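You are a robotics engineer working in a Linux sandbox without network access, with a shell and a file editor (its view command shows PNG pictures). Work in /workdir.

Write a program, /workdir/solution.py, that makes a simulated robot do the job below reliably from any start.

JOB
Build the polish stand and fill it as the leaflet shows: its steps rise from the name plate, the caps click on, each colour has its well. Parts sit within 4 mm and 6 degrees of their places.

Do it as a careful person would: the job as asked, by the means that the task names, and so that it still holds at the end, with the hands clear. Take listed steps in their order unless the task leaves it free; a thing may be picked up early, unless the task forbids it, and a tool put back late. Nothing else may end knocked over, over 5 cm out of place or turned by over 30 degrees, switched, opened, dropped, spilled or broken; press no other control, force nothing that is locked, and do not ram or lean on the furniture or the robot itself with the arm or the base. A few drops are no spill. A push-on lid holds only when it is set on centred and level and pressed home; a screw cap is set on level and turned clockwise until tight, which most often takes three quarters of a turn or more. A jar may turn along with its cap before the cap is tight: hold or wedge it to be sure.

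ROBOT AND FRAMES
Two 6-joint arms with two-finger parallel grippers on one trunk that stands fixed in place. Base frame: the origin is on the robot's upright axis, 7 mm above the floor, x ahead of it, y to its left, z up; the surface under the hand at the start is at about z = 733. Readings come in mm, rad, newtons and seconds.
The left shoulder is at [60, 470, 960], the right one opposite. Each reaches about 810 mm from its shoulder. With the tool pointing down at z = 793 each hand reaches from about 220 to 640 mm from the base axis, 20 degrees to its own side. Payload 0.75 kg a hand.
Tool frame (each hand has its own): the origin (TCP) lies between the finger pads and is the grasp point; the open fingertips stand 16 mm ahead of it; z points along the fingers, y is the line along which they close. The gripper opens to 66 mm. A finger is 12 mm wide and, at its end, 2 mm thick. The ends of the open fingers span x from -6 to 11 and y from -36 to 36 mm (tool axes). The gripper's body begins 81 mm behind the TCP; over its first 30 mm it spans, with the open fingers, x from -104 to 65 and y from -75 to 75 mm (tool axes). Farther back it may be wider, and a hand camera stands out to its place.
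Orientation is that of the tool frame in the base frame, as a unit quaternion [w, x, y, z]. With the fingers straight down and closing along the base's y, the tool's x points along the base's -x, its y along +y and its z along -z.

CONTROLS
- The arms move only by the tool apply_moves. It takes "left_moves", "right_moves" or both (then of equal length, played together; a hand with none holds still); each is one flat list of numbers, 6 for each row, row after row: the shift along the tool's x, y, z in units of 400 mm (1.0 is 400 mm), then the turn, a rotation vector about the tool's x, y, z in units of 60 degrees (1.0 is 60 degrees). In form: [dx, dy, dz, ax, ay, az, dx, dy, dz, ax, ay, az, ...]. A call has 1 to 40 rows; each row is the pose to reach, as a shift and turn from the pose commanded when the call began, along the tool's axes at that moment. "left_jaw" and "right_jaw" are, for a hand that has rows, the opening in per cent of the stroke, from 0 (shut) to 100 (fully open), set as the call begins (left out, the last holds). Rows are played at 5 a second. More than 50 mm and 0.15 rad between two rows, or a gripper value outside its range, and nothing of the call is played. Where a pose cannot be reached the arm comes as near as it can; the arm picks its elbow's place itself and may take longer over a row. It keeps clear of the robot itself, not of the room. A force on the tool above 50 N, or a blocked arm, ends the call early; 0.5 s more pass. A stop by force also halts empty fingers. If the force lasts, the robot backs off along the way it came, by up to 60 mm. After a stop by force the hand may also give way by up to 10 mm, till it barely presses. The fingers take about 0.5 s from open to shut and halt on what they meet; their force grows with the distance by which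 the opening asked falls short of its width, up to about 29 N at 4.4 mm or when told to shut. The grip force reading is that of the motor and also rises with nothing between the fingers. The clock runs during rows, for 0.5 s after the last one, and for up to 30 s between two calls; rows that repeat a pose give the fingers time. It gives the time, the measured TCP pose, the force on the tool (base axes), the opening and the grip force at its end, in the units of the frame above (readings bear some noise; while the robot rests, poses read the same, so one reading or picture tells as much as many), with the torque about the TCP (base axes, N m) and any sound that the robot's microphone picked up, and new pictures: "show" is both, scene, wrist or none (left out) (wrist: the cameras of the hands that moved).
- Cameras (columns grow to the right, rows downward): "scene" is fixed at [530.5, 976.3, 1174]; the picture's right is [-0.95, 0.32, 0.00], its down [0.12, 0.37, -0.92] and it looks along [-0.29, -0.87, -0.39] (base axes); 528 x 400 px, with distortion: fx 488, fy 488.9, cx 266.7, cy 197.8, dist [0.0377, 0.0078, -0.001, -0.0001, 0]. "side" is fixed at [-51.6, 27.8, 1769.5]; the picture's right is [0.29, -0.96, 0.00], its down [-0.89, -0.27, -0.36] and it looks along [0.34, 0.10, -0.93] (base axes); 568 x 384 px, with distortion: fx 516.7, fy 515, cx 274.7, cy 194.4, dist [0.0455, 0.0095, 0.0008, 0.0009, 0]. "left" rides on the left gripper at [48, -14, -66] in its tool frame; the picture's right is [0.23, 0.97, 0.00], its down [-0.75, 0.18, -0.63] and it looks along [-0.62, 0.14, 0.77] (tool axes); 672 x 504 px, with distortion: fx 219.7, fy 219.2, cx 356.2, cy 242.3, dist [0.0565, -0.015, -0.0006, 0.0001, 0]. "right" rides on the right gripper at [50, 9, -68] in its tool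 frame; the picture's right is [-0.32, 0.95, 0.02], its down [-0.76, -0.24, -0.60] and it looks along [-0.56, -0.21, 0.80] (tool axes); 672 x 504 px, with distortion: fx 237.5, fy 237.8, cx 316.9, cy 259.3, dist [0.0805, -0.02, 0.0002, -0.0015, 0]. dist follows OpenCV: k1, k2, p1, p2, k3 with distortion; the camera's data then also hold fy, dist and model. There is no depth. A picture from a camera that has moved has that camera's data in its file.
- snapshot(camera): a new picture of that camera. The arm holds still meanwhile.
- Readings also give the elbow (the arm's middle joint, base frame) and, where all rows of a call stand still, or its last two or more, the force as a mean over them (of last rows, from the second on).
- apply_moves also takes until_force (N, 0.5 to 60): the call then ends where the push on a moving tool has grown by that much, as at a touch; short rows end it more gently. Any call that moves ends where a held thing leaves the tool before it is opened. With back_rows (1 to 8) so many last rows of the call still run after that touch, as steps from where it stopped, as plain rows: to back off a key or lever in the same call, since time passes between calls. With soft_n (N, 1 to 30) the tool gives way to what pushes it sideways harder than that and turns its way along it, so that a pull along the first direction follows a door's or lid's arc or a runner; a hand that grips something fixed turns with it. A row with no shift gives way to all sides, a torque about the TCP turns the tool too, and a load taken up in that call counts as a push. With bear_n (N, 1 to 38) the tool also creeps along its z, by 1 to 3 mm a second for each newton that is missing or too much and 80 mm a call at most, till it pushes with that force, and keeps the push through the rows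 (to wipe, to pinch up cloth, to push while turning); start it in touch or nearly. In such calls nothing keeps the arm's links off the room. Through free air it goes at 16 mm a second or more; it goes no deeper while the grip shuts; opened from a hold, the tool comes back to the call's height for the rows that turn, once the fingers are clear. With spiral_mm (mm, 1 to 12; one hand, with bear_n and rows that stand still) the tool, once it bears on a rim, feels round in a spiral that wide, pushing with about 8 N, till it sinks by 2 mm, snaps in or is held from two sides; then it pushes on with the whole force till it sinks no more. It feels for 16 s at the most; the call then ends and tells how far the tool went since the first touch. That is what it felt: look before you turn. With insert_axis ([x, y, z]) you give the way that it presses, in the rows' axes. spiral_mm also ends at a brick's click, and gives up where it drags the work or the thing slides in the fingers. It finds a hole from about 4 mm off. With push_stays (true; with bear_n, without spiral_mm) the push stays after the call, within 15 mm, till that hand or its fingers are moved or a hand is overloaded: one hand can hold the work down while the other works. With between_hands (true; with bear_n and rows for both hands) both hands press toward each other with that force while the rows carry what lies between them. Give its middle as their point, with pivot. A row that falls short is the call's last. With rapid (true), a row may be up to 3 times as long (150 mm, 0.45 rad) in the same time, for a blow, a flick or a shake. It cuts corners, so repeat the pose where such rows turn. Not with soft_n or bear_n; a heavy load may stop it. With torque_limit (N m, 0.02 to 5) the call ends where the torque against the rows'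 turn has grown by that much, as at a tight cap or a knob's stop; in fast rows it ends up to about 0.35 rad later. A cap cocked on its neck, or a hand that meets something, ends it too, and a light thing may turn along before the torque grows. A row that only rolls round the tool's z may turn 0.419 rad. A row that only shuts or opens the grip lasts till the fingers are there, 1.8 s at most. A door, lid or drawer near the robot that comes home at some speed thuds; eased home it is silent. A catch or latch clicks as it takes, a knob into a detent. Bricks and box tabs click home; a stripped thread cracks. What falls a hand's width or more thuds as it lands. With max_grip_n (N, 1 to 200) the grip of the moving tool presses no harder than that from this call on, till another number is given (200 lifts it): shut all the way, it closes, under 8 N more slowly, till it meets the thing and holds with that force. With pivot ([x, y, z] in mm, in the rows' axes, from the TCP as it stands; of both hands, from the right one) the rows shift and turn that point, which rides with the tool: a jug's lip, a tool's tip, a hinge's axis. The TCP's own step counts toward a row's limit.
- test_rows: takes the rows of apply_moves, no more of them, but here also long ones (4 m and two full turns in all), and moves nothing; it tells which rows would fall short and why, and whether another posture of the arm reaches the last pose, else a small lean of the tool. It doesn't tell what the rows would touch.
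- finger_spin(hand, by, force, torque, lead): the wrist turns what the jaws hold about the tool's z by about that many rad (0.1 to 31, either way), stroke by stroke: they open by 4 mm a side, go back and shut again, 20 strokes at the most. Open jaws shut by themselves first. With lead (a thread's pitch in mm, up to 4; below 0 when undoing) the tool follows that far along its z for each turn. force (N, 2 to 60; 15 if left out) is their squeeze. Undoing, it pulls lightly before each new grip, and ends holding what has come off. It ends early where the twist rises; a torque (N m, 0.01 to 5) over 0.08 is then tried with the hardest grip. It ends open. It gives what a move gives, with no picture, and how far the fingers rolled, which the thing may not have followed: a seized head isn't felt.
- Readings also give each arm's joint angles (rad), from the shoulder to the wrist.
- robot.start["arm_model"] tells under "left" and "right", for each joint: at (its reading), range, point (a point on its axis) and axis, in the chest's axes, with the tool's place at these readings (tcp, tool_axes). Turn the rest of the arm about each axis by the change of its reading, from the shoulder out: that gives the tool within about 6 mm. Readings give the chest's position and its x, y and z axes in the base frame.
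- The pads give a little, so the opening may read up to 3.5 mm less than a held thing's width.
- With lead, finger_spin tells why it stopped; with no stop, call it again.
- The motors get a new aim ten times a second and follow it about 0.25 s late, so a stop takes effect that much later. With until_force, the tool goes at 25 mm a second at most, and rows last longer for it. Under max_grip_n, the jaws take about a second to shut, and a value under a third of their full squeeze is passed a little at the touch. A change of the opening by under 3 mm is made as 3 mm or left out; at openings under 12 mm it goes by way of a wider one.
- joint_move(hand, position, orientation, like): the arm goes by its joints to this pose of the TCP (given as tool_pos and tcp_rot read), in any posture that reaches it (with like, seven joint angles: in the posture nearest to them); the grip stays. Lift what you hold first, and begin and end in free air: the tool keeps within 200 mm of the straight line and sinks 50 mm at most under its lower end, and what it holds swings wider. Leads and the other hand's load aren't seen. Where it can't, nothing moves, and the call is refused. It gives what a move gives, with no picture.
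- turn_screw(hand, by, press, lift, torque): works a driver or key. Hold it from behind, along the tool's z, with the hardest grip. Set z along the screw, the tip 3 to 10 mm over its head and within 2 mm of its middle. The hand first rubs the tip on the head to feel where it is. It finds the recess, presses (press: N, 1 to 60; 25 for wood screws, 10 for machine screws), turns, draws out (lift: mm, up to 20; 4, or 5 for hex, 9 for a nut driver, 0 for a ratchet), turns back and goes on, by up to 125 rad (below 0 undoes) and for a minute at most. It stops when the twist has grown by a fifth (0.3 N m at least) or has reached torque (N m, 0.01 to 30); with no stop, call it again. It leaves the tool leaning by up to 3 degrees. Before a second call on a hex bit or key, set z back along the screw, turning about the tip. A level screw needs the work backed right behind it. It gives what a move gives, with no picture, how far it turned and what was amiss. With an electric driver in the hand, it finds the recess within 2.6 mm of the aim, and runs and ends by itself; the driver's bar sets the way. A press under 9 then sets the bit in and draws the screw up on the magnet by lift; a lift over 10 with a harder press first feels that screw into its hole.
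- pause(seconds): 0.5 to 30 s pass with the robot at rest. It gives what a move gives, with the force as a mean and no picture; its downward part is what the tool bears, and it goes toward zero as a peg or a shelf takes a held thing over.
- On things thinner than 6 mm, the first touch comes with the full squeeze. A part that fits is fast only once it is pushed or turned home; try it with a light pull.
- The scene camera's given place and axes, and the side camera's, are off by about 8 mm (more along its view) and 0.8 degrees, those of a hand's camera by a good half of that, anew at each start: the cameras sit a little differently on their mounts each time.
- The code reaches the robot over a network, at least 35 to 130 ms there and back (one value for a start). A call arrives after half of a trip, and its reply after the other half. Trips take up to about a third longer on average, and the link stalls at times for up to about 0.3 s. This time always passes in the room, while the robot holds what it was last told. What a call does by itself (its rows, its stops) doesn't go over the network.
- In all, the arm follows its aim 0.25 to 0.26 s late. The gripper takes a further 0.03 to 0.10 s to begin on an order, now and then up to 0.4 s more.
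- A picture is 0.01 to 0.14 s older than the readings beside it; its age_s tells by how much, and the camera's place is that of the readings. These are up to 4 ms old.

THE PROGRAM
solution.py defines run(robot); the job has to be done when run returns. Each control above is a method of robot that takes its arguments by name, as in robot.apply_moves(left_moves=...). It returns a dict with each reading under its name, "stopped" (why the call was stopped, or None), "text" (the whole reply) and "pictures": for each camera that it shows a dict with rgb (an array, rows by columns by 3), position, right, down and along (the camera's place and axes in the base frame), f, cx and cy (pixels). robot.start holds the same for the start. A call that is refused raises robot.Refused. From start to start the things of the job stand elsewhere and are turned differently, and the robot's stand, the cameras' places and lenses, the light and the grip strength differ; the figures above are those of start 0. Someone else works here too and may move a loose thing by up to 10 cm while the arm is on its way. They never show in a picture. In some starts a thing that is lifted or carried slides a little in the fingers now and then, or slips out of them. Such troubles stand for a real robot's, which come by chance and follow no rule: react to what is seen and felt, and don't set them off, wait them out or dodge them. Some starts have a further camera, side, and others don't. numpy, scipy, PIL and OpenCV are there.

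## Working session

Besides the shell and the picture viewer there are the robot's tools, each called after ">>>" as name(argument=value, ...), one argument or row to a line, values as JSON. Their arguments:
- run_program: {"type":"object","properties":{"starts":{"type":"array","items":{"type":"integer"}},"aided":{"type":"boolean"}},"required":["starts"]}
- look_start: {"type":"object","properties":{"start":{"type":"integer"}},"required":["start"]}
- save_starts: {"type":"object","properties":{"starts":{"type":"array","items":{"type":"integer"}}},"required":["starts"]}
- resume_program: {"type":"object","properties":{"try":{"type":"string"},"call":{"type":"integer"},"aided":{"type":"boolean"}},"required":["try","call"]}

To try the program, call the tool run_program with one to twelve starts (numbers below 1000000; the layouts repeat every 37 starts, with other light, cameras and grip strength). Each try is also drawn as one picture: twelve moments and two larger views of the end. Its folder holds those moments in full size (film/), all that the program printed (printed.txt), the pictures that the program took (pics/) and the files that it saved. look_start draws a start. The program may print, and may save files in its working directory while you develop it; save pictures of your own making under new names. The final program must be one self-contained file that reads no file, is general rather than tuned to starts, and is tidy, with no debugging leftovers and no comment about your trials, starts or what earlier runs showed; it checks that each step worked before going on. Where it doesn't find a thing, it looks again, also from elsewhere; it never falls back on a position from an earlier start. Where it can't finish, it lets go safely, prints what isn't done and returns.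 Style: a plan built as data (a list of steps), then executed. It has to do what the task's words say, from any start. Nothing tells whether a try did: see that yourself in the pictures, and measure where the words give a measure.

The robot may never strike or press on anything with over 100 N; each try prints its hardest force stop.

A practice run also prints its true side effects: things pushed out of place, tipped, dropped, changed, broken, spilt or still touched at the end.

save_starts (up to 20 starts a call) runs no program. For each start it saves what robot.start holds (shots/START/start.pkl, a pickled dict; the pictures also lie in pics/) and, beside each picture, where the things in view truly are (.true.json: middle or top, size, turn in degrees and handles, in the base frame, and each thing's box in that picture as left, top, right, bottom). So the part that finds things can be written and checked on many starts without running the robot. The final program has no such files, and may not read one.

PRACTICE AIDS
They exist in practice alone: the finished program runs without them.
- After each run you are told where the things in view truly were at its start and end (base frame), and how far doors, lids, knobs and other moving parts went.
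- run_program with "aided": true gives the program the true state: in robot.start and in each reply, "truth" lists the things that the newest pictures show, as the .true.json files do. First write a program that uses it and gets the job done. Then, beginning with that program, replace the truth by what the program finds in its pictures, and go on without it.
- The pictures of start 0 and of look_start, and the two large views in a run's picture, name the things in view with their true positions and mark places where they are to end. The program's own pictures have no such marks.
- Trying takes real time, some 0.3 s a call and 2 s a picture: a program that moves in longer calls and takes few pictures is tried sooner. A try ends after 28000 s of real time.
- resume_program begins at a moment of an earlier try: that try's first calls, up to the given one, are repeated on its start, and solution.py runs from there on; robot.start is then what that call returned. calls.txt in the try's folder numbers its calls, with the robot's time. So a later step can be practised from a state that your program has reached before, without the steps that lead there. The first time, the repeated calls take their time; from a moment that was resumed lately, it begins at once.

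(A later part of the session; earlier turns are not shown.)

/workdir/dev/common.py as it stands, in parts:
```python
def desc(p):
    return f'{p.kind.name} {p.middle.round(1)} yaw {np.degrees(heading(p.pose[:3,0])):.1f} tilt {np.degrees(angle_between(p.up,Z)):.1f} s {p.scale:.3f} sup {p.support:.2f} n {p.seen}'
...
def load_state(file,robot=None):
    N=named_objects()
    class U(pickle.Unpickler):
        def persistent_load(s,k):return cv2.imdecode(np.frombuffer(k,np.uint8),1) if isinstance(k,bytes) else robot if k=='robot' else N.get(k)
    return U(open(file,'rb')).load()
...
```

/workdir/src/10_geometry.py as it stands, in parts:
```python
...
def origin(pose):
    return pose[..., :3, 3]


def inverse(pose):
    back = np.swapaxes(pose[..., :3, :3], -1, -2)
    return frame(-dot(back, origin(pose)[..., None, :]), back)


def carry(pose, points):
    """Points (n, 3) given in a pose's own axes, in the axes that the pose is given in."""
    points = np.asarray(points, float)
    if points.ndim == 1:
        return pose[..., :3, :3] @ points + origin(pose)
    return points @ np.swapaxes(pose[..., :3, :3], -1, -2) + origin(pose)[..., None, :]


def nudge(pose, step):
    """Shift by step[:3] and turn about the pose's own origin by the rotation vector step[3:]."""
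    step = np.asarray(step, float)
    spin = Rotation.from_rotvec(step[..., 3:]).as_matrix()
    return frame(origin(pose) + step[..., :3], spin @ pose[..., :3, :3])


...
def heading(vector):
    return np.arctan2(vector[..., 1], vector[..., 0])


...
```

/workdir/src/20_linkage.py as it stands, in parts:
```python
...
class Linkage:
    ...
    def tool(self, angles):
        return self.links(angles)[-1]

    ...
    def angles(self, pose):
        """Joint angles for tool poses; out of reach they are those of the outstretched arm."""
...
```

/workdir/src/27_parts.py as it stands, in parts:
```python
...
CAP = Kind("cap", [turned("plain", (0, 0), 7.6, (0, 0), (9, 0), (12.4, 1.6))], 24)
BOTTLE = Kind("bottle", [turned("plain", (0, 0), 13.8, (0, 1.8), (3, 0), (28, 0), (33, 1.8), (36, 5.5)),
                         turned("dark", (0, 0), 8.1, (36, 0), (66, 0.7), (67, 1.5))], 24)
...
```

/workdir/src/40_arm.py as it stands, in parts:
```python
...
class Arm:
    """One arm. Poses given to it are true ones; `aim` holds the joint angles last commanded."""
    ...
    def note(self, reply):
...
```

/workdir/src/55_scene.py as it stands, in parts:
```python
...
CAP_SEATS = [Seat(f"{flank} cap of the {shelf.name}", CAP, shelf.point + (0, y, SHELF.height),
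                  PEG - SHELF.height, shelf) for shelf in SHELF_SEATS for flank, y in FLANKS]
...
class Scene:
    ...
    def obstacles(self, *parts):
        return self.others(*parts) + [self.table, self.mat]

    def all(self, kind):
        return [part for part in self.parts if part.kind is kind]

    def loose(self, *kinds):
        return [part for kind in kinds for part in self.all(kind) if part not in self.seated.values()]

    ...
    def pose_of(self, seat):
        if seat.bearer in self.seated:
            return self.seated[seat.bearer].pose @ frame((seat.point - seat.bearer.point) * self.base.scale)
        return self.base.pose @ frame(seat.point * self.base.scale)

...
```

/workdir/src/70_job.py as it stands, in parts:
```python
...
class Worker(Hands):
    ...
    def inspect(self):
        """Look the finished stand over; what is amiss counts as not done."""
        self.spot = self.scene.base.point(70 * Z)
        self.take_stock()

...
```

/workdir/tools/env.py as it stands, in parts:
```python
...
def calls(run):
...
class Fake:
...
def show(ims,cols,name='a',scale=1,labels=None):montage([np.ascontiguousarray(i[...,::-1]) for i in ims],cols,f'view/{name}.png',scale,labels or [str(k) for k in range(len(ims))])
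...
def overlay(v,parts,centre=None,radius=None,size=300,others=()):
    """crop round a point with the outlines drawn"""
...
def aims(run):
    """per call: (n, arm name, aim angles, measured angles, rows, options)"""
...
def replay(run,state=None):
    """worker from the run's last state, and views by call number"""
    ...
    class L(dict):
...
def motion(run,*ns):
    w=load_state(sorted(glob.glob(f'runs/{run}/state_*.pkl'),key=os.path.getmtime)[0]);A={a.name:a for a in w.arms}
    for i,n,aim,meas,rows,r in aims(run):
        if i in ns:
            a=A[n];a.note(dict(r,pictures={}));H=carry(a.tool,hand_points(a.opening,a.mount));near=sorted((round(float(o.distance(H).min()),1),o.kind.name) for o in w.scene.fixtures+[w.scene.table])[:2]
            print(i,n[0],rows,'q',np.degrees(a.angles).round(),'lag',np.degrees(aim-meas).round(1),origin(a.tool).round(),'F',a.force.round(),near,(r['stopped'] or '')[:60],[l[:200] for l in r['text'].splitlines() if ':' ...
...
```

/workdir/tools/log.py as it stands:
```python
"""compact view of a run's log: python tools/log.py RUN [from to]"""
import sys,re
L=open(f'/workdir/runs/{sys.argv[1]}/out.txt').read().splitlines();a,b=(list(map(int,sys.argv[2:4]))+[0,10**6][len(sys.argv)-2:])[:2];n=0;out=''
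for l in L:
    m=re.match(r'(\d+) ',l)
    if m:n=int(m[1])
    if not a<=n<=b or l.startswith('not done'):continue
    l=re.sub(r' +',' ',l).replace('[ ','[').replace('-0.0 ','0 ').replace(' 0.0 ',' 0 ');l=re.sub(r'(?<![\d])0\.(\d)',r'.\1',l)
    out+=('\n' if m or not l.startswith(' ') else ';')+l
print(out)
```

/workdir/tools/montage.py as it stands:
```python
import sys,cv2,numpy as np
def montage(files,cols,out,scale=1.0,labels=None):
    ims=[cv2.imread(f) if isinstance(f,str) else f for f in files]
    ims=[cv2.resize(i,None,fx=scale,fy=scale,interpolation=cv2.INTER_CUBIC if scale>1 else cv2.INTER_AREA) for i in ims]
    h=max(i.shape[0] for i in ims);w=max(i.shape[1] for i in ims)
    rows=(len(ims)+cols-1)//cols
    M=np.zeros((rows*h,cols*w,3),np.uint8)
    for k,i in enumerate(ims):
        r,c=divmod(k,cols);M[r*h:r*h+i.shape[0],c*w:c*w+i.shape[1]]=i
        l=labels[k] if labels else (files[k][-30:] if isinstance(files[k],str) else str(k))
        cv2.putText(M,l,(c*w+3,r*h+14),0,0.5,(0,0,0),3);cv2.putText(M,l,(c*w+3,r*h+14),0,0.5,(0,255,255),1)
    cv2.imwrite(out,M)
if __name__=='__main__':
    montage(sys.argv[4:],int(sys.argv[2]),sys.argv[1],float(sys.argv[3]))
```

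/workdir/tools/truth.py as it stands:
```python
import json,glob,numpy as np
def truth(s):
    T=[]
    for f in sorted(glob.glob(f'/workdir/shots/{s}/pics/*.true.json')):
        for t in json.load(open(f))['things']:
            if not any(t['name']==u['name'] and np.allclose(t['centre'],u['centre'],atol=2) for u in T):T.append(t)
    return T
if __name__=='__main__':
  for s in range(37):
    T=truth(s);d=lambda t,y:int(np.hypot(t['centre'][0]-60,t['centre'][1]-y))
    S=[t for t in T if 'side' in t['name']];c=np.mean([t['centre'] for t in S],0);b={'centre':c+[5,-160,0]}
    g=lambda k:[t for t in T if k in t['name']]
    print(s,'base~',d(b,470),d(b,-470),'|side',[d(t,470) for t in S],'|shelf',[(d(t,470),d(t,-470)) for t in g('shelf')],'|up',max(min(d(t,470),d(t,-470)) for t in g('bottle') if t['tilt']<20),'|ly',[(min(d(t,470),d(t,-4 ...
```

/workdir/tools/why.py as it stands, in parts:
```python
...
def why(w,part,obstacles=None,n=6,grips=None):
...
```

```bash
cd /workdir && ./py - <<'E'
from env import *
from why import why
w=load_state('runs/020_start2/state_333.pkl');S=w.scene
cap=S.loose(CAP)[0];seat=CAP_SEATS[-1]
why(w,cap,n=3)
at=cap.at(S.pose_of(seat));why(w,at,S.obstacles(cap),n=6)
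print(desc(S.leaflet),carry(inverse(S.base.pose),origin(S.leaflet.pose)),desc(S.base))
for f in sorted(glob.glob('runs/020*/state_44.pkl')):
    s=load_state(f).scene;print(f,carry(inverse(s.base.pose),origin(s.leaflet.pose)),np.degrees(heading(inverse(s.base.pose)[:3,:3]@-s.leaflet.up)).round(),origin(s.base.pose))
E
cat src/27_parts.py | sed -n 1,85p
```

```text
cap [ 546.8 -318.1  748.4] yaw 84.7 tilt 5.2 s 1.024 sup 0.74 n 130 1605
   -4.9 right [-3.   0.   6.2] 0 [ 0.03 -0.02 -1.  ] 0.0 mat [487. -47.] [10. 14. 16.] own 5.5
   -4.9 right [-3.   0.   6.2] 0 [ 0.14 -0.1  -0.99] 0.0 mat [487. -47.] [10. 14. 16.] own 6.2
   -4.9 right [-3.   0.   6.2] 0 [ 0.03 -0.02 -1.  ] -0.0 mat [487. -47.] [ -2. -14.  16.] own 5.5
cap [536.1  26.1 865.6] yaw -5.6 tilt 0.9 s 1.024 sup 0.00 n 0 819
   4.4 left [0.  0.  6.2] 0 [ 0.51 -0.05 -0.86] 0.0 shelf [529. -52.] [10. 14. 16.] own 8.0
   4.4 left [0.  0.  6.2] 0 [ 0.51  0.08 -0.86] -0.0 shelf [529. -52.] [10. 14. 16.] own 8.0
   4.4 left [0.  0.  6.2] 0 [-0.04 -0.5  -0.87] 0.02 shelf [529. -52.] [ 10. -16.  16.] own 8.0
   4.4 left [0.  0.  6.2] 0 [ 0.1  -0.49 -0.87] 0.02 shelf [529. -52.] [10. 16. 16.] own 8.0
   4.4 left [0.  0.  6.2] 0 [ 0.22 -0.45 -0.86] 0.02 shelf [529. -52.] [10. 14. 16.] own 8.0
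   4.4 left [0.  0.  6.2] 0 [ 0.33 -0.38 -0.86] 0.01 shelf [529. -52.] [10. 16. 16.] own 8.0
leaflet [744.6 -57.  879.2] yaw -105.2 tilt 60.4 s 1.000 sup 0.92 n 815 [261.22  15.55 124.61] base [483.7 -47.7 760.8] yaw -5.5 tilt 0.3 s 1.024 sup 0.00 n 0
runs/020_start0/state_44.pkl [225.34 -98.63 126.19] -1.0 [352.95 158.19 741.88]
runs/020_start12/state_44.pkl [265.18  47.38 127.31] -5.0 [498.81  76.02 764.23]
runs/020_start13/state_44.pkl [268.76  51.13 127.87] 2.0 [483.49  51.63 754.85]
runs/020_start19/state_44.pkl [251.09  44.96 128.27] 0.0 [470.47 151.46 750.71]
runs/020_start2/state_44.pkl [257.4   13.73 126.3 ] -10.0 [487.12 -47.22 752.66]
runs/020_start27/state_44.pkl [246.19   2.15 126.92] -6.0 [516.19 -20.23 753.2 ]
runs/020_start3/state_44.pkl [265.76 -37.42 126.84] 7.0 [422.48  39.83 753.81]
runs/020_start30/state_44.pkl [264.6  -83.77 127.33] -1.0 [471.66 100.39 751.76]
runs/020_start5/state_44.pkl [274.1   11.84 126.85] 11.0 [420.49 238.22 753.97]
runs/020_start8/state_44.pkl [250.27  61.15 128.84] 3.0 [523.53 -25.33 744.26]
# ---------------------------------------------------------------- the parts, at their nominal size

class Piece:
    """A convex prism with rounded corners; its profile lists (height, inset) from the bottom up.

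    With one level only it is a mark on another piece. `look` tells how it stands out in a picture.
    """

    def __init__(self, look, place, half, radius, profile):
        self.look, self.radius, self.solid = look, radius, len(profile) > 1
        bottom, top = profile[0][0], profile[-1][0]
        self.middle, self.half = np.r_[place, (bottom + top) / 2], np.r_[half, (top - bottom) / 2]
        count = 32 if radius else 4
        way = turn("z", (np.arange(count) + 0.5) * 2 * np.pi / count)[:, :2, 0]
        core = place + np.sign(way) * (self.half[:2] - radius)
        self.corners = np.concatenate([np.c_[core + way * (radius - inset), np.full(count, z)]
                                       for z, inset in profile])

    def distance(self, points):
        return prism_distance(points - self.middle, self.half, self.radius)

    def shifted(self, step):
        piece = copy(self)
        piece.middle, piece.corners = self.middle + step, self.corners + step
        return piece


def slab(look, place, half, *heights, radius=0):
    return Piece(look, place, half, radius, [(z, 0) for z in heights])


def turned(look, place, radius, *profile):
    return Piece(look, place, (radius, radius), radius, profile)


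class Kind:
    """A rigid shape. Its origin is the middle of its underside."""

    def __init__(self, name, pieces, ways_round=1, hollows=()):
        self.name, self.pieces, self.hollows, self.round = name, pieces, hollows, ways_round > 2
        self.spins = turn("z", np.arange(ways_round) * 2 * np.pi / ways_round)
        self.solids = [piece for piece in pieces if piece.solid]
        self.corners = np.concatenate([piece.corners for piece in pieces])
        self.height = self.corners[:, 2].max()
        self.extent = norm(self.corners - Z * self.height / 2, axis=1).max()

    @cached_property
    def box(self):
        return box_points(*zip(self.corners.min(0), self.corners.max(0)), 15)


def basin_kind(place, half):
    return Kind("basin", [slab(None, place, half + 4, -20, 86, radius=30), slab("plain", place, half, 86, radius=30)])


STEP, TREADS, TAB, PEG = 44.0, (30.0, 58.5, 87.0), 12.0, 21.0
SPAN, WELL_PITCH, WELL_FLOOR = 76.5, 42.0, 4.0

BASE = Kind("base", [slab(None, (0, 0), (71.8, 94.4), 0, 15, radius=8),
                     slab("light", (0, 0), (71.8, 94.4), 15, radius=8)]
            + [slab("dark", (0, y), (43.5, 4.3), 15) for y in (-SPAN, SPAN)])
MAT = Kind("mat", [slab(None, (-28.5, 0), (131.5, 325), -10, 0)])
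TABLE = Kind("table", [slab(None, (0, 0), (900, 1200), -300, -10)])
TRUNK = Kind("trunk", [slab(None, (0, 0), (180, 590), 775, 837), slab(None, (-60, 0), (100, 590), 837, 1500)]
             + [turned(None, (60, y), 120, (837, 0), (1100, 0)) for y in (-470, 470)])
ZONE = Kind("room for the hand", [turned(None, (0, 0), 130, (0, 0), (2, 0))])
RACK = Kind("rack", [slab(None, (0, 160), (52, 35), 0, 12)])
BASIN = basin_kind(np.zeros(2), np.array([167.0, 130.0]))
SIDE = Kind("side", [slab(None, (0, 0), (44, 4), 0, TAB)]
            + [slab("plain", ((k - 1) * STEP, 0), (STEP / 2, 4), TAB, z) for k, z in enumerate(TREADS)]
            + [turned("copper", ((k - 1) * STEP, 0), 3.1, (z, 0), (z + PEG - 3, 0), (z + PEG, 1.5))
               for k, z in enumerate(TREADS)])
SHELF = Kind("shelf", [slab("bamboo", (0, 0), (21, 91), 0, 13, radius=3)]
             + [turned("dark", (0, y), 3.8, (13, 0)) for y in (-SPAN, SPAN)]
             + [turned("dark", (0, k * WELL_PITCH), 14.5, (13, 0)) for k in (-1, 0, 1)], 2,
             [turned(None, (0, k * WELL_PITCH), 14.5, (WELL_FLOOR, 0), (50, 0)) for k in (-1, 0, 1)])
CAP = Kind("cap", [turned("plain", (0, 0), 7.6, (0, 0), (9, 0), (12.4, 1.6))], 24)
BOTTLE = Kind("bottle", [turned("plain", (0, 0), 13.8, (0, 1.8), (3, 0), (28, 0), (33, 1.8), (36, 5.5)),
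                         turned("dark", (0, 0), 8.1, (36, 0), (66, 0.7), (67, 1.5))], 24)

CHART = np.array([135.0, -105.0])
RINGS = [CHART + (20.2 * column, 21.2 * row) for row in (1, 0, -1) for column in (-1, 0, 1)]
LEAFLET = Kind("leaflet", [slab(None, (0, 0), (211, 153), -25, 0), slab("dark", CHART, (45.7, 34.8), 0, radius=4)]
               + [turned("dark", ring, 3.3, (0, 0)) for ring in RINGS])
```

```bash
cd /workdir && python tools/log.py 020_start2 56 70 | cut -c1-220; grep -n "refit cap" runs/020_start2/out.txt | tail -12; sed -n 86,130p src/27_parts.py; grep -h "let go" runs/020*/out.txt | wc -l
```

```text
56 HOP cap [587.0 -32.3 759.5] yaw -.1 tilt .3 s 1.024 sup .74 n 130 4.4 r g[0 0 6] w15 t30>30 [544 -320 752]; refit cap [.2 .4 -.1 0 0 -.5] .64 15; refit cap [-.4 -.3 -.1 0 0 -.1] .67 18; closed 14.8 [.8 -.5 2.1 -.1 -.3
70 HOP cap [618.8 93.6 750.3] yaw 1.1 tilt .1 s 1.024 sup .77 n 136 5.1 l g[0 0 6] w15 t22>23 [378 107 753]; refit cap [1.0 .7 0 0 0 .1] .71 27; refit cap [.1 -.2 -.3 0 0 .2] .78 29; closed 15.0 [1.5 -1.3 2.3 -.4 -.5 -.3
157:    refit cap [-0.5  0.0 -0.3 -0.0  0.0  0.2] 0.58 24
180:    refit cap [ 0.0 -0.3 -0.2 -0.0  0.1 -0.2] 0.60 21
181:    refit cap [-0.1 -0.3 -0.1 -0.0  0.0  0.2] 0.61 25
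208:    refit cap [-0.9  0.3  0.1 -0.0 -0.0  0.3] 0.67 27
209:    refit cap [-0.1 -0.2  0.4 -0.0 -0.0 -0.3] 0.73 28
214:    refit cap [-1.1  1.2  0.0 -0.0  0.0 -0.1] 0.44 20
215:    refit cap [ 0.0 -0.1 -0.1 -0.0  0.0 -0.1] 0.45 23
248:    refit cap [ 0.1  0.4  0.1 -0.0 -0.0  0.6] 0.70 19
261:    refit cap [ 0.2  0.2  0.1 -0.0 -0.0  0.5] 0.62 19
268:    refit cap [ 0.2  0.3  0.1 -0.0 -0.0  0.3] 0.62 19
275:    refit cap [ 0.1  0.2  0.1 -0.0 -0.0  0.5] 0.63 19
282:    refit cap [ 0.1  0.2  0.1 -0.0 -0.0  0.4] 0.68 19

class Part:
    """A thing of some kind, at some pose and of some scale."""

    def __init__(self, kind, pose, scale=1.0):
        self.kind, self.pose, self.scale = kind, pose, scale
        self.support, self.seen, self.backing = 0.0, 0, np.zeros(len(kind.pieces))
        self.tint = np.full(3, np.nan)

    def at(self, pose):
        return Part(self.kind, pose, self.scale)

    def point(self, local):
        return carry(self.pose, np.multiply(local, self.scale))

    def local(self, points):
        return (points - origin(self.pose)) @ self.pose[:3, :3] / self.scale

    @property
    def middle(self):
        return self.point(Z * self.kind.height / 2)

    @property
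    def up(self):
        return self.pose[:3, 2]

    @property
    def lowest(self):
        return self.point(self.kind.corners)[:, 2].min()

    def levelled(self):
        """The pose; a round part that does not stand is taken with its y axis level."""
        if not self.kind.round or abs(self.up[2]) > 0.95:
            return self.pose
        return self.pose @ turn("z", heading(self.pose[2]))

    def sits_at(self, pose, shift, angle):
        turned_by = (angle_between(self.up, pose[:3, 2]) if self.kind.round else
                     norm(between(pose @ self.kind.spins, self.pose)[:, 3:], axis=1).min())
        return norm(self.middle - self.at(pose).middle) < shift and turned_by < angle

    def distance(self, points, hollows=()):
        local = self.local(points)
        solid = np.min([piece.distance(local) for piece in self.kind.solids], 0)
        return self.scale * np.max([solid] + [-piece.distance(local) for piece in hollows], 0)
258
```

```bash
cd /workdir && grep -A9 "^56 HOP" runs/020_start2/out.txt | cut -c1-200; ./py - <<'E'
from env import *
from data import mosaic
import inspect
print(inspect.getsource(events));print(inspect.getsource(overlay));print(inspect.getsource(replay));print(inspect.getsource(show));print(inspect.getsource(motion));print(inspect.getsource(in_hand));print(inspect.getsource(mosaic))
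for n in (333,339,363):
    w=load_state(f'runs/020_start2/state_{n}.pkl');print(desc(w.scene.loose(CAP)[0]))
E
```

```text
56 HOP cap [587.0 -32.3 759.5] yaw -0.1 tilt 0.3 s 1.024 sup 0.74 n 130 4.4 r g[0 0 6] w15 t30>30 [ 544 -320  752]
    refit cap [ 0.2  0.4 -0.1 -0.0  0.0 -0.5] 0.64 15
    refit cap [-0.4 -0.3 -0.1 -0.0  0.0 -0.1] 0.67 18
    closed 14.8 [ 0.8 -0.5  2.1 -0.1 -0.3 -0.1]
    load [-0.2  0.0 -0.0 -0.0 -0.0 -0.0] 0.82 7
    let go [ 2.4 -0.0  2.1  0.3 -0.4 -0.2] seen [  1.9   2.1 -10.0   2.9   4.3  -0.0] 0.70 36
70 HOP cap [618.8  93.6 750.3] yaw 1.1 tilt 0.1 s 1.024 sup 0.77 n 136 5.1 l g[0 0 6] w15 t22>23 [378 107 753]
    refit cap [ 1.0  0.7 -0.0  0.0 -0.0  0.1] 0.71 27
    refit cap [ 0.1 -0.2 -0.3 -0.0  0.0  0.2] 0.78 29
    closed 15.0 [ 1.5 -1.3  2.3 -0.4 -0.5 -0.3]
def events(run):
    f=open(f'runs/{run}/events.pkl','rb');E=[]
    while 1:
        try:E.append(pickle.load(f))
        except Exception:return E

def overlay(v,parts,centre=None,radius=None,size=300,others=()):
    """crop round a point with the outlines drawn"""
    parts=parts if isinstance(parts,(list,tuple)) else [parts]
    if centre is False:c=np.array([336,252]);r=336
    else:
        centre=parts[0].middle if centre is None else np.array(centre,float);radius=radius or parts[0].kind.extent*1.15+4
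        c=v.project(centre);r=np.clip(radius*v.focal[0]/max(20,(centre-v.eye)@v.pose[:3,2]),8,336)
    k=size/2/r;M=np.array([[-k,0,size/2+k*c[0]],[0,-k,size/2+k*c[1]]]);im=cv2.warpAffine(v.rgb,M,(size,size),flags=cv2.INTER_CUBIC)
    for n,p in enumerate(parts):
        for q in v.project(p.point(outline(p,v,others)[0]))@M[:,:2].T+M[:,2]:cv2.circle(im,(q*8).astype(int),8,[(0,255,0),(255,0,0),(0,120,255)][n%3 if len(parts)<4 else 0],-1,cv2.LINE_AA,3)
    return im

def replay(run,state=None):
    """worker from the run's last state, and views by call number"""
    state=state or sorted(glob.glob(f'runs/{run}/state_*.pkl'),key=os.path.getmtime)[-1]
    w=load_state(state);C=calls(run);V={}
    for i,(_,kw,r) in enumerate(C):
        for a in w.arms:
            if i and a.name in r['pictures']:V[i]=(a,r)
    class L(dict):
        def __getitem__(s,i):a,r=dict.__getitem__(s,i);a.note(r);return a.view
    return w,L(V),C

def show(ims,cols,name='a',scale=1,labels=None):montage([np.ascontiguousarray(i[...,::-1]) for i in ims],cols,f'view/{name}.png',scale,labels or [str(k) for k in range(len(ims))])

def motion(run,*ns):
    w=load_state(sorted(glob.glob(f'runs/{run}/state_*.pkl'),key=os.path.getmtime)[0]);A={a.name:a for a in w.arms}
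    for i,n,aim,meas,rows,r in aims(run):
        if i in ns:
            a=A[n];a.note(dict(r,pictures={}));H=carry(a.tool,hand_points(a.opening,a.mount));near=sorted((round(float(o.distance(H).min()),1),o.kind.name) for o in w.scene.fixtures+[w.scene.table])[:2]
            print(i,n[0],rows,'q',np.degrees(a.angles).round(),'lag',np.degrees(aim-meas).round(1),origin(a.tool).round(),'F',a.force.round(),near,(r['stopped'] or '')[:60],[l[:200] for l in r['text'].splitlines() if ':' not in l[:22] or l.startswith('note')][:2])

def in_hand(run,a,b,name):
    """true centre of the nearest such thing in tool axes, per call"""
    w,V,C=replay(run)
    for i in range(a,b+1):
        f,kw,r=C[i];arm=w.arms['right_moves' in kw];arm.note(dict(r,pictures={}))
        T=[t for t in r.get('truth',[]) if name in t['name']]
        if T:t=min(T,key=lambda t:norm(t['centre']-origin(arm.tool)));print(i,'P'*bool(r['pictures']),carry(inverse(arm.tool),t['centre']).round(1),'tilt',t['tilt'],'yaw',t['yaw'],'op',arm.opening,origin(arm.tool).round(1),arm.force)

def mosaic(V,z,res=2,x=(800,170),y=(800,-520)):
    g=grid(np.arange(*x,-res),np.arange(*y,-res),[z])[:,:,0];S=[]
    for v in V:
        uv=v.project(g).astype(np.float32);im=cv2.remap(v.rgb,uv,None,1).astype(np.float32);d=unit(v.eye-g)
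        im[(cv2.remap(v.clear(4),uv,None,0)==0)|(d[...,2]<.55)]=1e3;S.append(im)
    S=np.sort(S,0);n=(S<999).sum(0,keepdims=True);return (np.take_along_axis(S,n//2,0)[0]%1000).astype(np.uint8)

cap [ 546.8 -318.1  748.4] yaw 84.7 tilt 5.2 s 1.024 sup 0.74 n 130
cap [ 546.8 -318.1  748.4] yaw 84.7 tilt 5.2 s 1.024 sup 0.74 n 130
cap [ 546.8 -318.1  748.4] yaw 84.7 tilt 5.2 s 1.024 sup 0.74 n 130
```

```bash
cd /workdir && ./py - <<'E'
from env import *
w,V,C=replay('020_start2')
cap=w.scene.loose(CAP)[0]
ks=[k for k in V if 66<=k<=70];print(ks)
show([overlay(V[k],cap,radius=30) for k in ks],3)
import re
R=[]
for f in glob.glob('runs/020*/out.txt'):
    for l in open(f):
        if 'HOP' in l:h=l.split()[:3]
        if 'let go' in l:
            v=list(map(float,re.findall(r'-?\d+\.?\d*',l)))
            if abs(v[8])>3.2 or norm(v[6:8])>5 or v[12]<.4 or norm(v[9:11])>4:print(f[5:-8],*h,l.strip())
E
```

```text
[69, 70]
020_start12 105 HOP cap let go [ 0.6 -0.6 -0.1 -0.1 -0.2  0.1] seen [ 1.7  2.0 -0.7  0.3 -1.0  0.0] 0.30 52
020_start2 56 HOP cap let go [ 2.4 -0.0  2.1  0.3 -0.4 -0.2] seen [  1.9   2.1 -10.0   2.9   4.3  -0.0] 0.70 36
020_start14 126 HOP bottle let go [ 1.8 -6.7 13.8 -2.0 -0.8  0.2] seen [ 3.5 -2.5 -0.3  4.4 -2.0 -0.4] 0.80 160
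020_start14 237 HOP cap let go [ 0.1  1.0  1.8 -0.0 -0.0  0.0] seen [-0.3  0.8  0.2  0.7  0.7 -0.0] 0.37 51
```

View /workdir/view/a.png

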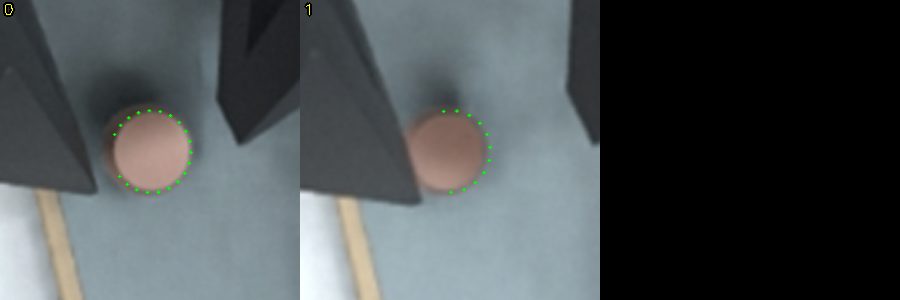

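```bash
cd /workdir && for x in "12 398 7" "13 111 10" "14 493 1" "27 548 5" "5 238 5" "0 208 2" "12 323 2" "8 177 2"; do set -- $x; echo "== $x"; grep -B$3 -A6 "^$2 TROUBLE" runs/020_start$1/out.txt | grep -v STEP | cut -c1-170 | sed 's/  */ /g; s/-0\.0/0/g; s/ 0\.0/ 0/g'; done
```

```text
== 12 398 7
 stand [0.2 0.4 0.2 0 0 0.2] 0.87 50
390 HOP bottle [582.8 329.7 797.5] yaw -65.4 tilt 0.7 s 1.000 sup 0.82 n 344 1.0 l g[ 0 0 55] w16 t1>0 [498 124 830]
 refit bottle [ 0.3 -0.1 -0.1 0.1 0.2 -0.1] 0.72 66
 refit bottle [-0.4 0.2 0 0.1 0.2 -0.2] 0.69 73
 closed 14.6 [-0.3 -0.2 -0.7 -0.1 -0.1 -0.2]
 ['left hand out of reach, approached as far as the arm can: row 6 (row 6: the arm is stretched; short by 11.0 mm and 017 rad)'] 46.12624873655888
398 TROUBLE put in the left bottle of the middle shelf: the left arm fell short
 load [-2.3 0.7 0.1 -0.3 -3.9 -0.1] 0.59 43
 let go [ 0.3 1.2 -1.3 0 0.1 0.2] seen [ 2.5 1.6 -1.3 -0.3 0.4 0.2] 0.74 138
 stand [ 0.5 -0.8 -0.4 -0.1 -0.2 -0.5] 0.76 697
 refit bottle [-0.6 -0.1 -0.1 -0.1 -0.2 -1.3] 0.83 19
411 STOCK 5 [0, 0, 0, 0]
== 13 111 10
 refit shelf [ 0.3 0 0.2 0 0 0] 0.92 222
 closed 40.0 [ 1.0 -0.6 -0.7 -0.2 -0.1 0.2]
 load [0 0.5 -0.3 0 0 0.2] 0.80 219
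 stand [ 0.4 0 -0.6 0 0 0.1] 0.84 12
 load [-0.2 0 0.1 0 0 0] 0.81 219
 stand [ 0.3 0 -0.6 0 0 0] 0.84 11
 above [-1.3 -0.2 22.9 0.1 0.2 -0.1]
 in 8.9 [-3.3 2.4 5.9 0.5 0.5 -0.3] [-5.5 5.3 3.2]
 let go [-4.2 2.7 0.3 0.3 0.4 -0.5] seen [-3.5 2.1 -0.2 0.2 -0.1 -0.5] 0.87 432
 stand [-2.7 -1.2 -0.6 0 0 -0.4] 0.78 18
111 TROUBLE fit the bottom shelf: the shelf does not sit right
 stand [-3.2 1.4 -1.0 -0.2 -0.3 -0.6] 0.69 427
 refit bottle [-1.1 0.1 0.1 0 0.2 0.2] 0.77 68
 refit cap [-1.0 -0.5 0 0 0 0.3] 0.72 14
116 STOCK 4 [0, 0, 0, 0]
== 14 493 1
493 TROUBLE put in the middle bottle of the bottom shelf: it is not to be found
 stand [ 0.4 0.2 1.2 0.1 -0.2 0.1] 0.72 779
 refit cap [ 0.6 -0.4 0 0 0 0] 0.64 16
 stand [-0.3 0.2 0.4 0 -0.1 -0.1] 0.74 1019
532 STOCK 35 [0, 0, 0, 0]
== 27 548 5
540 HOP bottle [479.7 224.0 786.6] yaw 7.5 tilt 0.6 s 1.003 sup 0.76 n 441 1.8 l g[ 0 0 52] w16 t29>30 [471 -61 789]
 refit bottle [ 0.7 -0.5 0.6 -0.2 -0.6 0] 0.92 48
 refit bottle [ 0.1 0 0.4 -0.2 -0.2 0.3] 0.87 50
 closed 15.2 [ 0.7 -1.7 -2.3 0 0 0]
548 TROUBLE put in the right bottle of the bottom shelf: the left arm was held up
 load [ 0.2 -0.1 1.0 0 0.2 0] 0.93 26
 let go [-0.2 -0.4 0.3 0 -0.2 0] seen [-1.3 0.2 1.8 -0.6 0.3 -0.2] 0.91 110
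 stand [-1.2 -0.1 0.7 0.1 -0.1 -0.2] 0.77 642
 refit bottle [-0.4 -0.1 -0.4 0.1 -0.1 -0.3] 0.87 72
 refit cap [ 1.8 -0.4 0.2 0 0 0] 0.73 20
== 5 238 5
232 HOP cap [258.2 538.3 760.4] yaw 4.9 tilt 0.1 s 0.971 sup 0.65 n 120 1.1 l g[0 0 6] w15 t15>15 [413 314 827]
 refit cap [ 0.8 0.3 0 0 0 -0.1] 0.31 21
 refit cap [-3.4 -0.2 0 0.1 0 -0.3] 0.33 26
 closed 0 [ 1.1 0.2 -0.8 0.1 -0.3 -0.1]
238 TROUBLE put on the left cap of the middle shelf: the fingers missed the cap
 stand [ 0.1 0.4 -1.0 0.1 0.1 0] 0.72 221
 refit bottle [ 0.2 0.2 0.1 0.6 0 -0.1] 0.93 54
 refit cap [ 1.2 0.7 -0.3 0 0 0] 0.11 59
242 STOCK 4 [0, 0, 0, 0]
== 0 208 2
207 HOP cap [419.6 542.2 738.8] yaw -7.7 tilt 0.3 s 1.002 sup 0.77 n 94 1.1 l g[0 0 6] w15 t15>15 [347 240 817]
 refit cap [-1.8 4.9 0.2 0 0 0.1] 0.14 27
208 TROUBLE put on the left cap of the middle shelf: the cap is not where it was
 stand [-1.3 -1.0 -0.9 -0.1 0.2 -0.2] 0.69 103
 refit cap [-0.1 4.9 0 0 0 0] 07 64
214 STOCK 6 [0, 0, 0, 0]
214 HOP cap [278.9 524.7 738.6] yaw 1.7 tilt 0.1 s 1.002 sup 0.72 n 89 1.1 l g[0 0 6] w15 t15>15 [347 239 816]
== 12 323 2
322 HOP cap [483.8 336.4 771.2] yaw 94.3 tilt 91.4 s 1.000 sup 0.69 n 88 1.6 l g[0 0 6] w15 t31>60 [546 154 868]
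 refit cap [-0.4 1.7 -0.4 0 0 -2.0] 0.14 35
323 TROUBLE put on the left cap of the top shelf: the cap is not where it was
 stand [ 0.2 0.2 -0.1 -0.1 0 -0.1] 0.76 195
 refit cap [ 0.2 0.2 0 0 0 0] 0.90 7
328 STOCK 5 [0, 0, 0, 0]
328 HOP cap [484.1 337.0 770.8] yaw 81.9 tilt 88.6 s 1.000 sup 0.69 n 88 1.6 l g[0 0 6] w15 t29>60 [546 154 867]
== 8 177 2
175 HOP cap [426.8 281.2 750.3] yaw 2.2 tilt 0.3 s 1.019 sup 0.72 n 122 2.1 l g[0 0 6] w15 t45>45 [ 486 -107 790]
 refit cap [ 0.4 5.2 0 0 0 -0.3] 0.17 27
177 TROUBLE put on the right cap of the bottom shelf: the cap is not where it was
 stand [-0.2 2.3 2.2 -0.1 -0.1 -0.3] 0.81 268
 refit cap [-2.2 2.8 -1.0 0 0 0.4] 0.11 95
183 STOCK 6 [0, 0, 0, 0]
183 HOP cap [478.5 251.8 750.9] yaw 2.3 tilt 0.2 s 1.019 sup 0.85 n 104 2.1 l g[0 0 6] w15 t45>45 [ 485 -105 792]
```

```bash
cd /workdir && cat src/20_linkage.py; grep "STOCK" runs/020_start14/out.txt; ./py - <<'E'
from env import *
motion('020_start12',397,398);motion('020_start27',547,548)
import inspect;print(inspect.getsource(aims))
for run,n in(('020_start12',398),('020_start27',548)):
    C=calls(run);print(C[n][2]['text'][:300]); print([l for l in C[n][2]['text'].splitlines() if len(l)>80])
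w=load_state('runs/020_start14/state_44.pkl')
for b in w.scene.all(BOTTLE):print(desc(b),b.tint)
E
cat src/36_chart.py
```

```text
# ---------------------------------------------------------------- arm kinematics

MOVING = [0, 1, 3, 4, 5, 6]
LIMIT_MARGIN = 0.04
SPARE_TRAVEL = np.array([0.03, 0, 0.03, 0.03, 0.03, 0.03])


class Linkage:
    """One arm's links. Angles: waist, shoulder, elbow, forearm roll, wrist pitch, tool roll."""

    def __init__(self, model, chest):
        points, axes = np.array(model["point"]), np.array(model["axis"])
        mirror = np.sign(axes[0, 2])
        self.signs = np.array([mirror, 1, 1, mirror, 1, mirror])
        self.shoulder = points[1] + chest
        upper = points[3] - points[1]
        self.upper, self.fore = norm(upper), norm(points[5] - points[3])
        self.hand = norm(model["tcp"] - points[5])
        self.crook = np.arctan2(np.cross(Z, upper) @ axes[1], upper[2]) - model["at"][1]
        self.low, self.high = (np.array(model["range"])[MOVING] + (LIMIT_MARGIN, -LIMIT_MARGIN)).T
        self.low[2:5], self.high[3:5] = (self.crook + 0.1, -2.3, 0.15), (2.3, self.high[4] - 0.05)

    def links(self, angles):
        """The pose of the link behind each joint."""
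        a = np.moveaxis(angles, -1, 0)
        waist = frame(self.shoulder) @ turn("z", a[0])
        upper = waist @ turn("y", a[1] + self.crook)
        fore = upper @ frame(self.upper * Z) @ turn("y", a[2] - self.crook)
        rolled = fore @ frame(self.fore * Z) @ turn("z", a[3])
        wrist = rolled @ turn("y", a[4])
        return waist, upper, fore, rolled, wrist, wrist @ frame(self.hand * Z) @ turn("z", a[5])

    def tool(self, angles):
        return self.links(angles)[-1]

    def rates(self, angles, point):
        """Shift of a point on the hand and turn of the hand for each joint's radian (6 x 6)."""
        links = self.links(angles)
        axes = np.array([link[:3, k] for link, k in zip(links, (2, 1, 1, 2, 1, 2))])
        return np.c_[np.cross(axes, point - origin(np.array(links))), axes].T

    def angles(self, pose):
        """Joint angles for tool poses; out of reach they are those of the outstretched arm."""
        wrist = origin(pose) - self.hand * pose[..., :3, 2] - self.shoulder
        cosine = (dot(wrist, wrist) - self.upper ** 2 - self.fore ** 2) / (2 * self.upper * self.fore)
        bend = np.arccos(np.clip(cosine, -1, 1))
        waist = heading(wrist)
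        lean = (np.arctan2(norm(wrist[..., :2], axis=-1), wrist[..., 2])
                - np.arctan2(self.fore * np.sin(bend), self.upper + self.fore * np.cos(bend)))
        m = turn("y", -lean - bend) @ turn("z", -waist) @ pose
        return np.stack([waist, lean - self.crook, bend + self.crook,
                         np.arctan2(m[..., 1, 2], m[..., 0, 2]),
                         np.arccos(np.clip(m[..., 2, 2], -1, 1)),
                         np.arctan2(m[..., 2, 1], -m[..., 2, 0])], -1)

    def slack(self, angles):
        """How far the tightest joint is from its limit (rad); below zero it is past it."""
        return (np.minimum(angles - self.low, self.high - angles) - SPARE_TRAVEL).min(-1)
76 STOCK 67 [0, 0, 0, 1]
532 STOCK 35 [0, 0, 0, 0]
566 STOCK 4 [0, 0, 0, 0]
397 l 6 q [-14.  44.  63.  -2.  73. 136.] lag [-0.  -2.6 -0.4  0.1 -0.1 -0.2] [579. 328. 854.] F [ 0.  0. -8.] [(81.7, 'rack'), (82.3, 'table')]  ["left joints allow a turn about the tool's z of: [0.698, -5.411]"]
398 l 11 q [-35.  56.  16.  -1. 113. 140.] lag [ -3.1 -13.2  31.6  -0.  -26.6   0.4] [503. 153. 981.] F [-10.   6.  -2.] [(184.1, 'base'), (191.9, 'rack')]  ['left hand out of reach, approached as far as the arm can: row 6 (row 6: the arm is stretched; short by 11.0 mm and 0.017 rad)', "left joints allow a turn about the tool's z of: [0.524, -5.411]"]
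547 l 6 q [-42.  29.  99.  38.  45.  87.] lag [ 0.2 -2.5 -0.1  0.1  0.2 -0.1] [475. 216. 837.] F [ 2. -0. -7.] [(64.8, 'rack'), (79.3, 'table')]  ["left joints allow a turn about the tool's z of: [1.396, -4.538]"]
548 l 15 q [-58.  63.  30.  19.  66. 133.] lag [ 0.2 -5.1  5.3  0.7 -2.6 -1.3] [462. -63. 855.] F [ 12. -20.  -3.] [(71.2, 'base'), (96.4, 'table')]  ["left joints allow a turn about the tool's z of: [0.698, -5.236]"]
def aims(run):
    """per call: (n, arm name, aim angles, measured angles, rows, options)"""
    C=calls(run);A={n:Arm(Fake(C),n) for n in('left','right')};P={};out=[]
    for i,(f,kw,r) in enumerate(C):
        if f=='joint_move':n=kw['hand'];P[n]=frame(kw['position'],Rotation.from_quat(np.roll(kw['orientation'],-1)).as_matrix());m=[]
        elif f=='apply_moves':
            n='left' if 'left_moves' in kw else 'right';m=np.reshape(kw[n+'_moves'],(-1,6))*np.repeat([400,np.pi/3],3);P[n]=P[n]@nudge(np.eye(4),m[-1])
        else:continue
        a=A[n];a.note(dict(r,pictures={}));out.append((i,n,a.linkage.angles(P[n]),a.linkage.angles(a.read),len(m),r))
    return out

time_s: 941.5
left_tool_pos: [509.2, 153.2, 976.3]
left_tcp_rot: [-0.018, 0.998, 0.041, -0.038]
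left_force: [-10.5, 6.4, -2.0]
left_torque: [-0.23, -0.14, -0.01]
left_opening: 14.6
left_gripper_force: 32.0
left_joint angles: [0.607, 0.969, 0.0, 0.284, 0.019, 1.97, -2.445]
left_elbow: [291.0, 309.9, 
['left hand out of reach, approached as far as the arm can: row 6 (row 6: the arm is stretched; short by 11.0 mm and 0.017 rad)']
time_s: 1191.3
left_tool_pos: [459.9, -66.9, 853.2]
left_tcp_rot: [0.045, 0.96, -0.139, 0.239]
left_force: [11.6, -20.4, -2.7]
left_torque: [0.16, 0.24, 0.1]
left_opening: 15.2
left_gripper_force: 22.6
left_joint angles: [1.021, 1.101, 0.0, 0.515, -0.335, 1.155, -2.33]
left_elbow: [214.0, 218.9, 104
[]
# ---------------------------------------------------------------- which colour goes where

def tint(views, points, others):
    """Redness, yellowness and lightness at those of some points that are in sight; else NaN."""
    samples = [np.zeros((0, 3))]
    for view in nearest_views(views, points.mean(0), 16):
        if sum(map(len, samples)) < 3 * len(points):
            colours = view.colours(points[None])[0]
            samples.append(colours[np.isfinite(colours[:, 0]) & ~hidden(points, view.eye, others, 1)])
    if sum(map(len, samples)) < 5:
        return np.full(3, np.nan)
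    red, green, blue = np.log(np.concatenate(samples) + 8).T
    return np.median([red - green, green - blue, (red + green + blue) / 9], 1)


def bottle_tint(views, bottle, others):
    """The colour of the shoulder and of the flank that faces each camera."""
    tints = []
    for view in nearest_views(views, bottle.middle):
        facing = turn("z", heading(bottle.local(view.eye)) + np.linspace(-1, 1, 7))
        points = carry(facing, [(13.8, 0, 26.5), (13.4, 0, 29), (12.5, 0, 31.5)]).reshape(-1, 3)
        tints.append(tint([view], bottle.point(points), others))
    tints = [found for found in tints if np.isfinite(found[0])]
    return np.median(tints, 0) if tints else np.full(3, np.nan)


def chart_tints(views, leaflet, others):
    """The chart's nine colours, row by row from the top and from the left."""
    return np.array([tint(views, leaflet.point(np.r_[ring, 0] + circle(5.5)), others) for ring in RINGS])


def match_tints(wells, bottles):
    """For each well the number of the bottle with its colour. Print is paler than polish."""
    wells, bottles = (tints - np.nanmean(tints, 0) for tints in (wells, bottles))
    gaps = norm(wells[:, None] / np.nanstd(wells) - bottles / np.nanstd(bottles), axis=2)
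    return dict(zip(*linear_sum_assignment(np.nan_to_num(gaps) ** 2)))


def with_plate_found(base, views):
    """The base, turned round if the face at its -x is plainly without the coloured name plate."""
    def face(ys):
        points = combinations([-BASE.pieces[0].half[0]], ys, (4, 7, 10))
        return tint([view for view in views if unit(base.local(view.eye) - points[0])[0] < -0.15],
                    base.point(points), [])

    contrast = face(np.linspace(-35, 35, 15)) - face((-70, -60, -50, 50, 60, 70))
    print("   plate", contrast * 100)  #dev
    return base.at(base.pose @ turn("z", np.pi * (norm(contrast[:2]) < 0.05)))Traceback (most recent call last):
  File "<stdin>", line 6, in <module>
  File "<string>", line 22, in load_state
FileNotFoundError: [Errno 2] No such file or directory: 'runs/020_start14/state_44.pkl'
```

```bash
cd /workdir && ./py - <<'E'
from env import *
for run,n in(('020_start12',398),('020_start27',548)):
    C=calls(run);a=Arm(Fake(C),'left');L=a.linkage
    prev=[x for x in aims(run) if x[0]==n-1][0]
    m=np.reshape(C[n][1]['left_moves'],(-1,6))*np.repeat([400,np.pi/3],3)
    P=[L.tool(prev[2])@nudge(np.eye(4),x) for x in m]
    for p in P:print(np.degrees(L.angles(p)).round(),origin(p).round(),round(norm(origin(p)-L.hand*p[:3,2]-L.shoulder),1))
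    a.note(dict(C[n][2],pictures={}));p=a.read;print('read',np.degrees(L.angles(p)).round(1),np.degrees(a.angles),norm(origin(p)-L.hand*p[:3,2]-L.shoulder),np.degrees(L.high),np.degrees(L.low),C[n][2]['time_s']-C[n-1][2]['time_s'])
w=load_state('runs/020_start14/state_76.pkl')
for b in w.scene.all(BOTTLE):print(desc(b),b.tint)
for b in w.scene.all(CAP):print(desc(b))
w=load_state('runs/020_start14/state_532.pkl')
for b in w.scene.all(BOTTLE):print(desc(b),b.tint)
E
```

```text
[-14.  39.  58.  -2.  80. 135.] [587. 329. 919.] 556.8
[-19.  43.  50.  -2.  86. 137.] [580. 289. 920.] 571.0
[-23.  45.  43.  -1.  92. 138.] [569. 251. 938.] 582.9
[-27.  48.  35.  -1.  98. 139.] [552. 214. 956.] 592.4
[-31.  50.  28.  -1. 105. 139.] [530. 179. 973.] 599.4
[-36.  52.  20.  -1. 111. 140.] [503. 148. 990.] 603.9
[-38.  54.  17.  -1. 112. 141.] [493. 129. 986.] 605.1
[-38.  46.  30.  -1. 101. 141.] [ 499.  123. 1001.] 597.6
[-38.  43.  43.  -1.  90. 141.] [500. 123. 957.] 582.4
[-38.  43.  46.  -1.  87. 140.] [500. 122. 943.] 578.3
[-38.  43.  46.  -1.  87. 140.] [500. 122. 943.] 578.3
read [-34.8  56.4  14.4  -1.1 113.9 140.1] [-34.78  55.52  16.27  -1.09 112.87 140.09] 605.6268270905764 [172.71  67.71 175.71 131.78 120.84 172.71] [-172.71 -101.71   16.96 -131.78    8.59 -172.71] 1.8999999999999773
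[-42.  23.  96.  34.  50.  92.] [478. 209. 897.] 447.4
[-42.  19.  93.  31.  56.  97.] [476. 210. 940.] 458.3
[-42.  16.  89.  29.  62. 101.] [475. 211. 983.] 472.9
[-42.  14.  83.  28.  68. 105.] [ 474.  209. 1025.] 491.1
[-45.  22.  73.  26.  71. 110.] [ 486.  167. 1010.] 518.8
[-47.  29.  64.  25.  73. 115.] [ 492.  125. 1005.] 543.6
[-49.  36.  53.  23.  75. 121.] [493.  83. 998.] 565.1
[-52.  42.  43.  22.  78. 126.] [488.  42. 987.] 582.6
[-54.  50.  32.  20.  80. 132.] [477.   3. 973.] 595.6
[-57.  57.  21.  18.  83. 137.] [460. -33. 956.] 603.5
[-58.  63.  17.  18.  81. 139.] [454. -53. 920.] 605.1
[-58.  59.  19.  18.  76. 137.] [462. -65. 957.] 604.3
[-58.  56.  32.  19.  66. 133.] [463. -66. 918.] 595.7
[-58.  58.  34.  20.  64. 132.] [462. -65. 882.] 593.4
[-58.  58.  34.  20.  64. 132.] [462. -65. 882.] 593.4
read [-58.5  63.2  29.2  19.1  66.4 133.6] [-58.5   63.08  29.51  19.19  66.18 133.5 ] 598.4264322106837 [172.71  67.71 175.71 131.78 120.84 172.71] [-172.71 -101.71   16.96 -131.78    8.59 -172.71] 3.599999999999909
bottle [ 599.9 -158.3  780.7] yaw -2.9 tilt 0.1 s 0.996 sup 0.76 n 406 [-0.   -0.01  1.8 ]
bottle [ 457.8 -117.   780.3] yaw 0.2 tilt 0.3 s 0.996 sup 0.73 n 333 [ 0.31 -0.41  1.52]
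bottle [ 501.1 -139.6  780.4] yaw -2.5 tilt 0.3 s 0.996 sup 0.78 n 333 [-0.22 -0.45  1.51]
bottle [658.4  50.4 750.8] yaw 93.3 tilt 89.9 s 0.996 sup 0.87 n 364 [ 0.64 -0.01  1.62]
bottle [644.1 -69.3 750.3] yaw -73.4 tilt 92.6 s 0.996 sup 0.75 n 422 [-0.29  0.15  1.62]
bottle [ 622.3 -270.9  771.2] yaw 3.7 tilt 0.2 s 0.996 sup 0.85 n 331 [0.52 0.32 1.63]
bottle [ 503.3 -357.8  770.4] yaw -2.2 tilt 0.2 s 0.996 sup 0.77 n 340 [0.11 0.68 1.67]
bottle [ 458.9 -181.2  780. ] yaw -6.6 tilt 0.3 s 0.996 sup 0.77 n 300 [ 0.43 -0.13  1.68]
cap [619.6 245.7 751.5] yaw 6.1 tilt 0.2 s 0.996 sup 0.81 n 112
cap [580.3 290.3 751.5] yaw 1.9 tilt 0.5 s 0.996 sup 0.78 n 109
cap [610.3  -3.5 753. ] yaw -2.2 tilt 0.5 s 0.996 sup 0.77 n 127
cap [479.7 364.  741.7] yaw -1.7 tilt 0.3 s 0.996 sup 0.74 n 113
cap [432.9 140.2 752.8] yaw -1.7 tilt 0.6 s 0.996 sup 0.74 n 106
cap [619.9 318.5 751.3] yaw 0.9 tilt 0.2 s 0.996 sup 0.70 n 117
bottle [470.6  52.1 817. ] yaw -2.8 tilt 0.4 s 0.996 sup 0.76 n 406 [-0.   -0.01  1.8 ]
bottle [514.2  49.4 845.1] yaw -2.5 tilt 0.5 s 0.996 sup 0.73 n 333 [ 0.31 -0.41  1.52]
bottle [553.8 -36.2 873.6] yaw -1.3 tilt 0.2 s 0.996 sup 0.78 n 333 [-0.22 -0.45  1.51]
bottle [510.1 -33.8 846. ] yaw 1.8 tilt 1.0 s 0.996 sup 0.87 n 364 [ 0.64 -0.01  1.62]
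bottle [556.5  48.  873. ] yaw -0.3 tilt 0.5 s 0.996 sup 0.75 n 422 [-0.29  0.15  1.62]
bottle [554.7   5.3 873.5] yaw 2.8 tilt 0.4 s 0.996 sup 0.85 n 331 [0.52 0.32 1.63]
bottle [512.2   6.7 845.9] yaw 0.5 tilt 0.4 s 0.996 sup 0.77 n 340 [0.11 0.68 1.67]
bottle [ 458.9 -181.4  780.3] yaw -6.6 tilt 0.2 s 0.996 sup 0.77 n 300 [ 0.43 -0.13  1.68]
bottle [ 439.2 -351.8  771.2] yaw -1.5 tilt 0.4 s 0.996 sup 0.71 n 339 [0.17 0.13 1.71]
```

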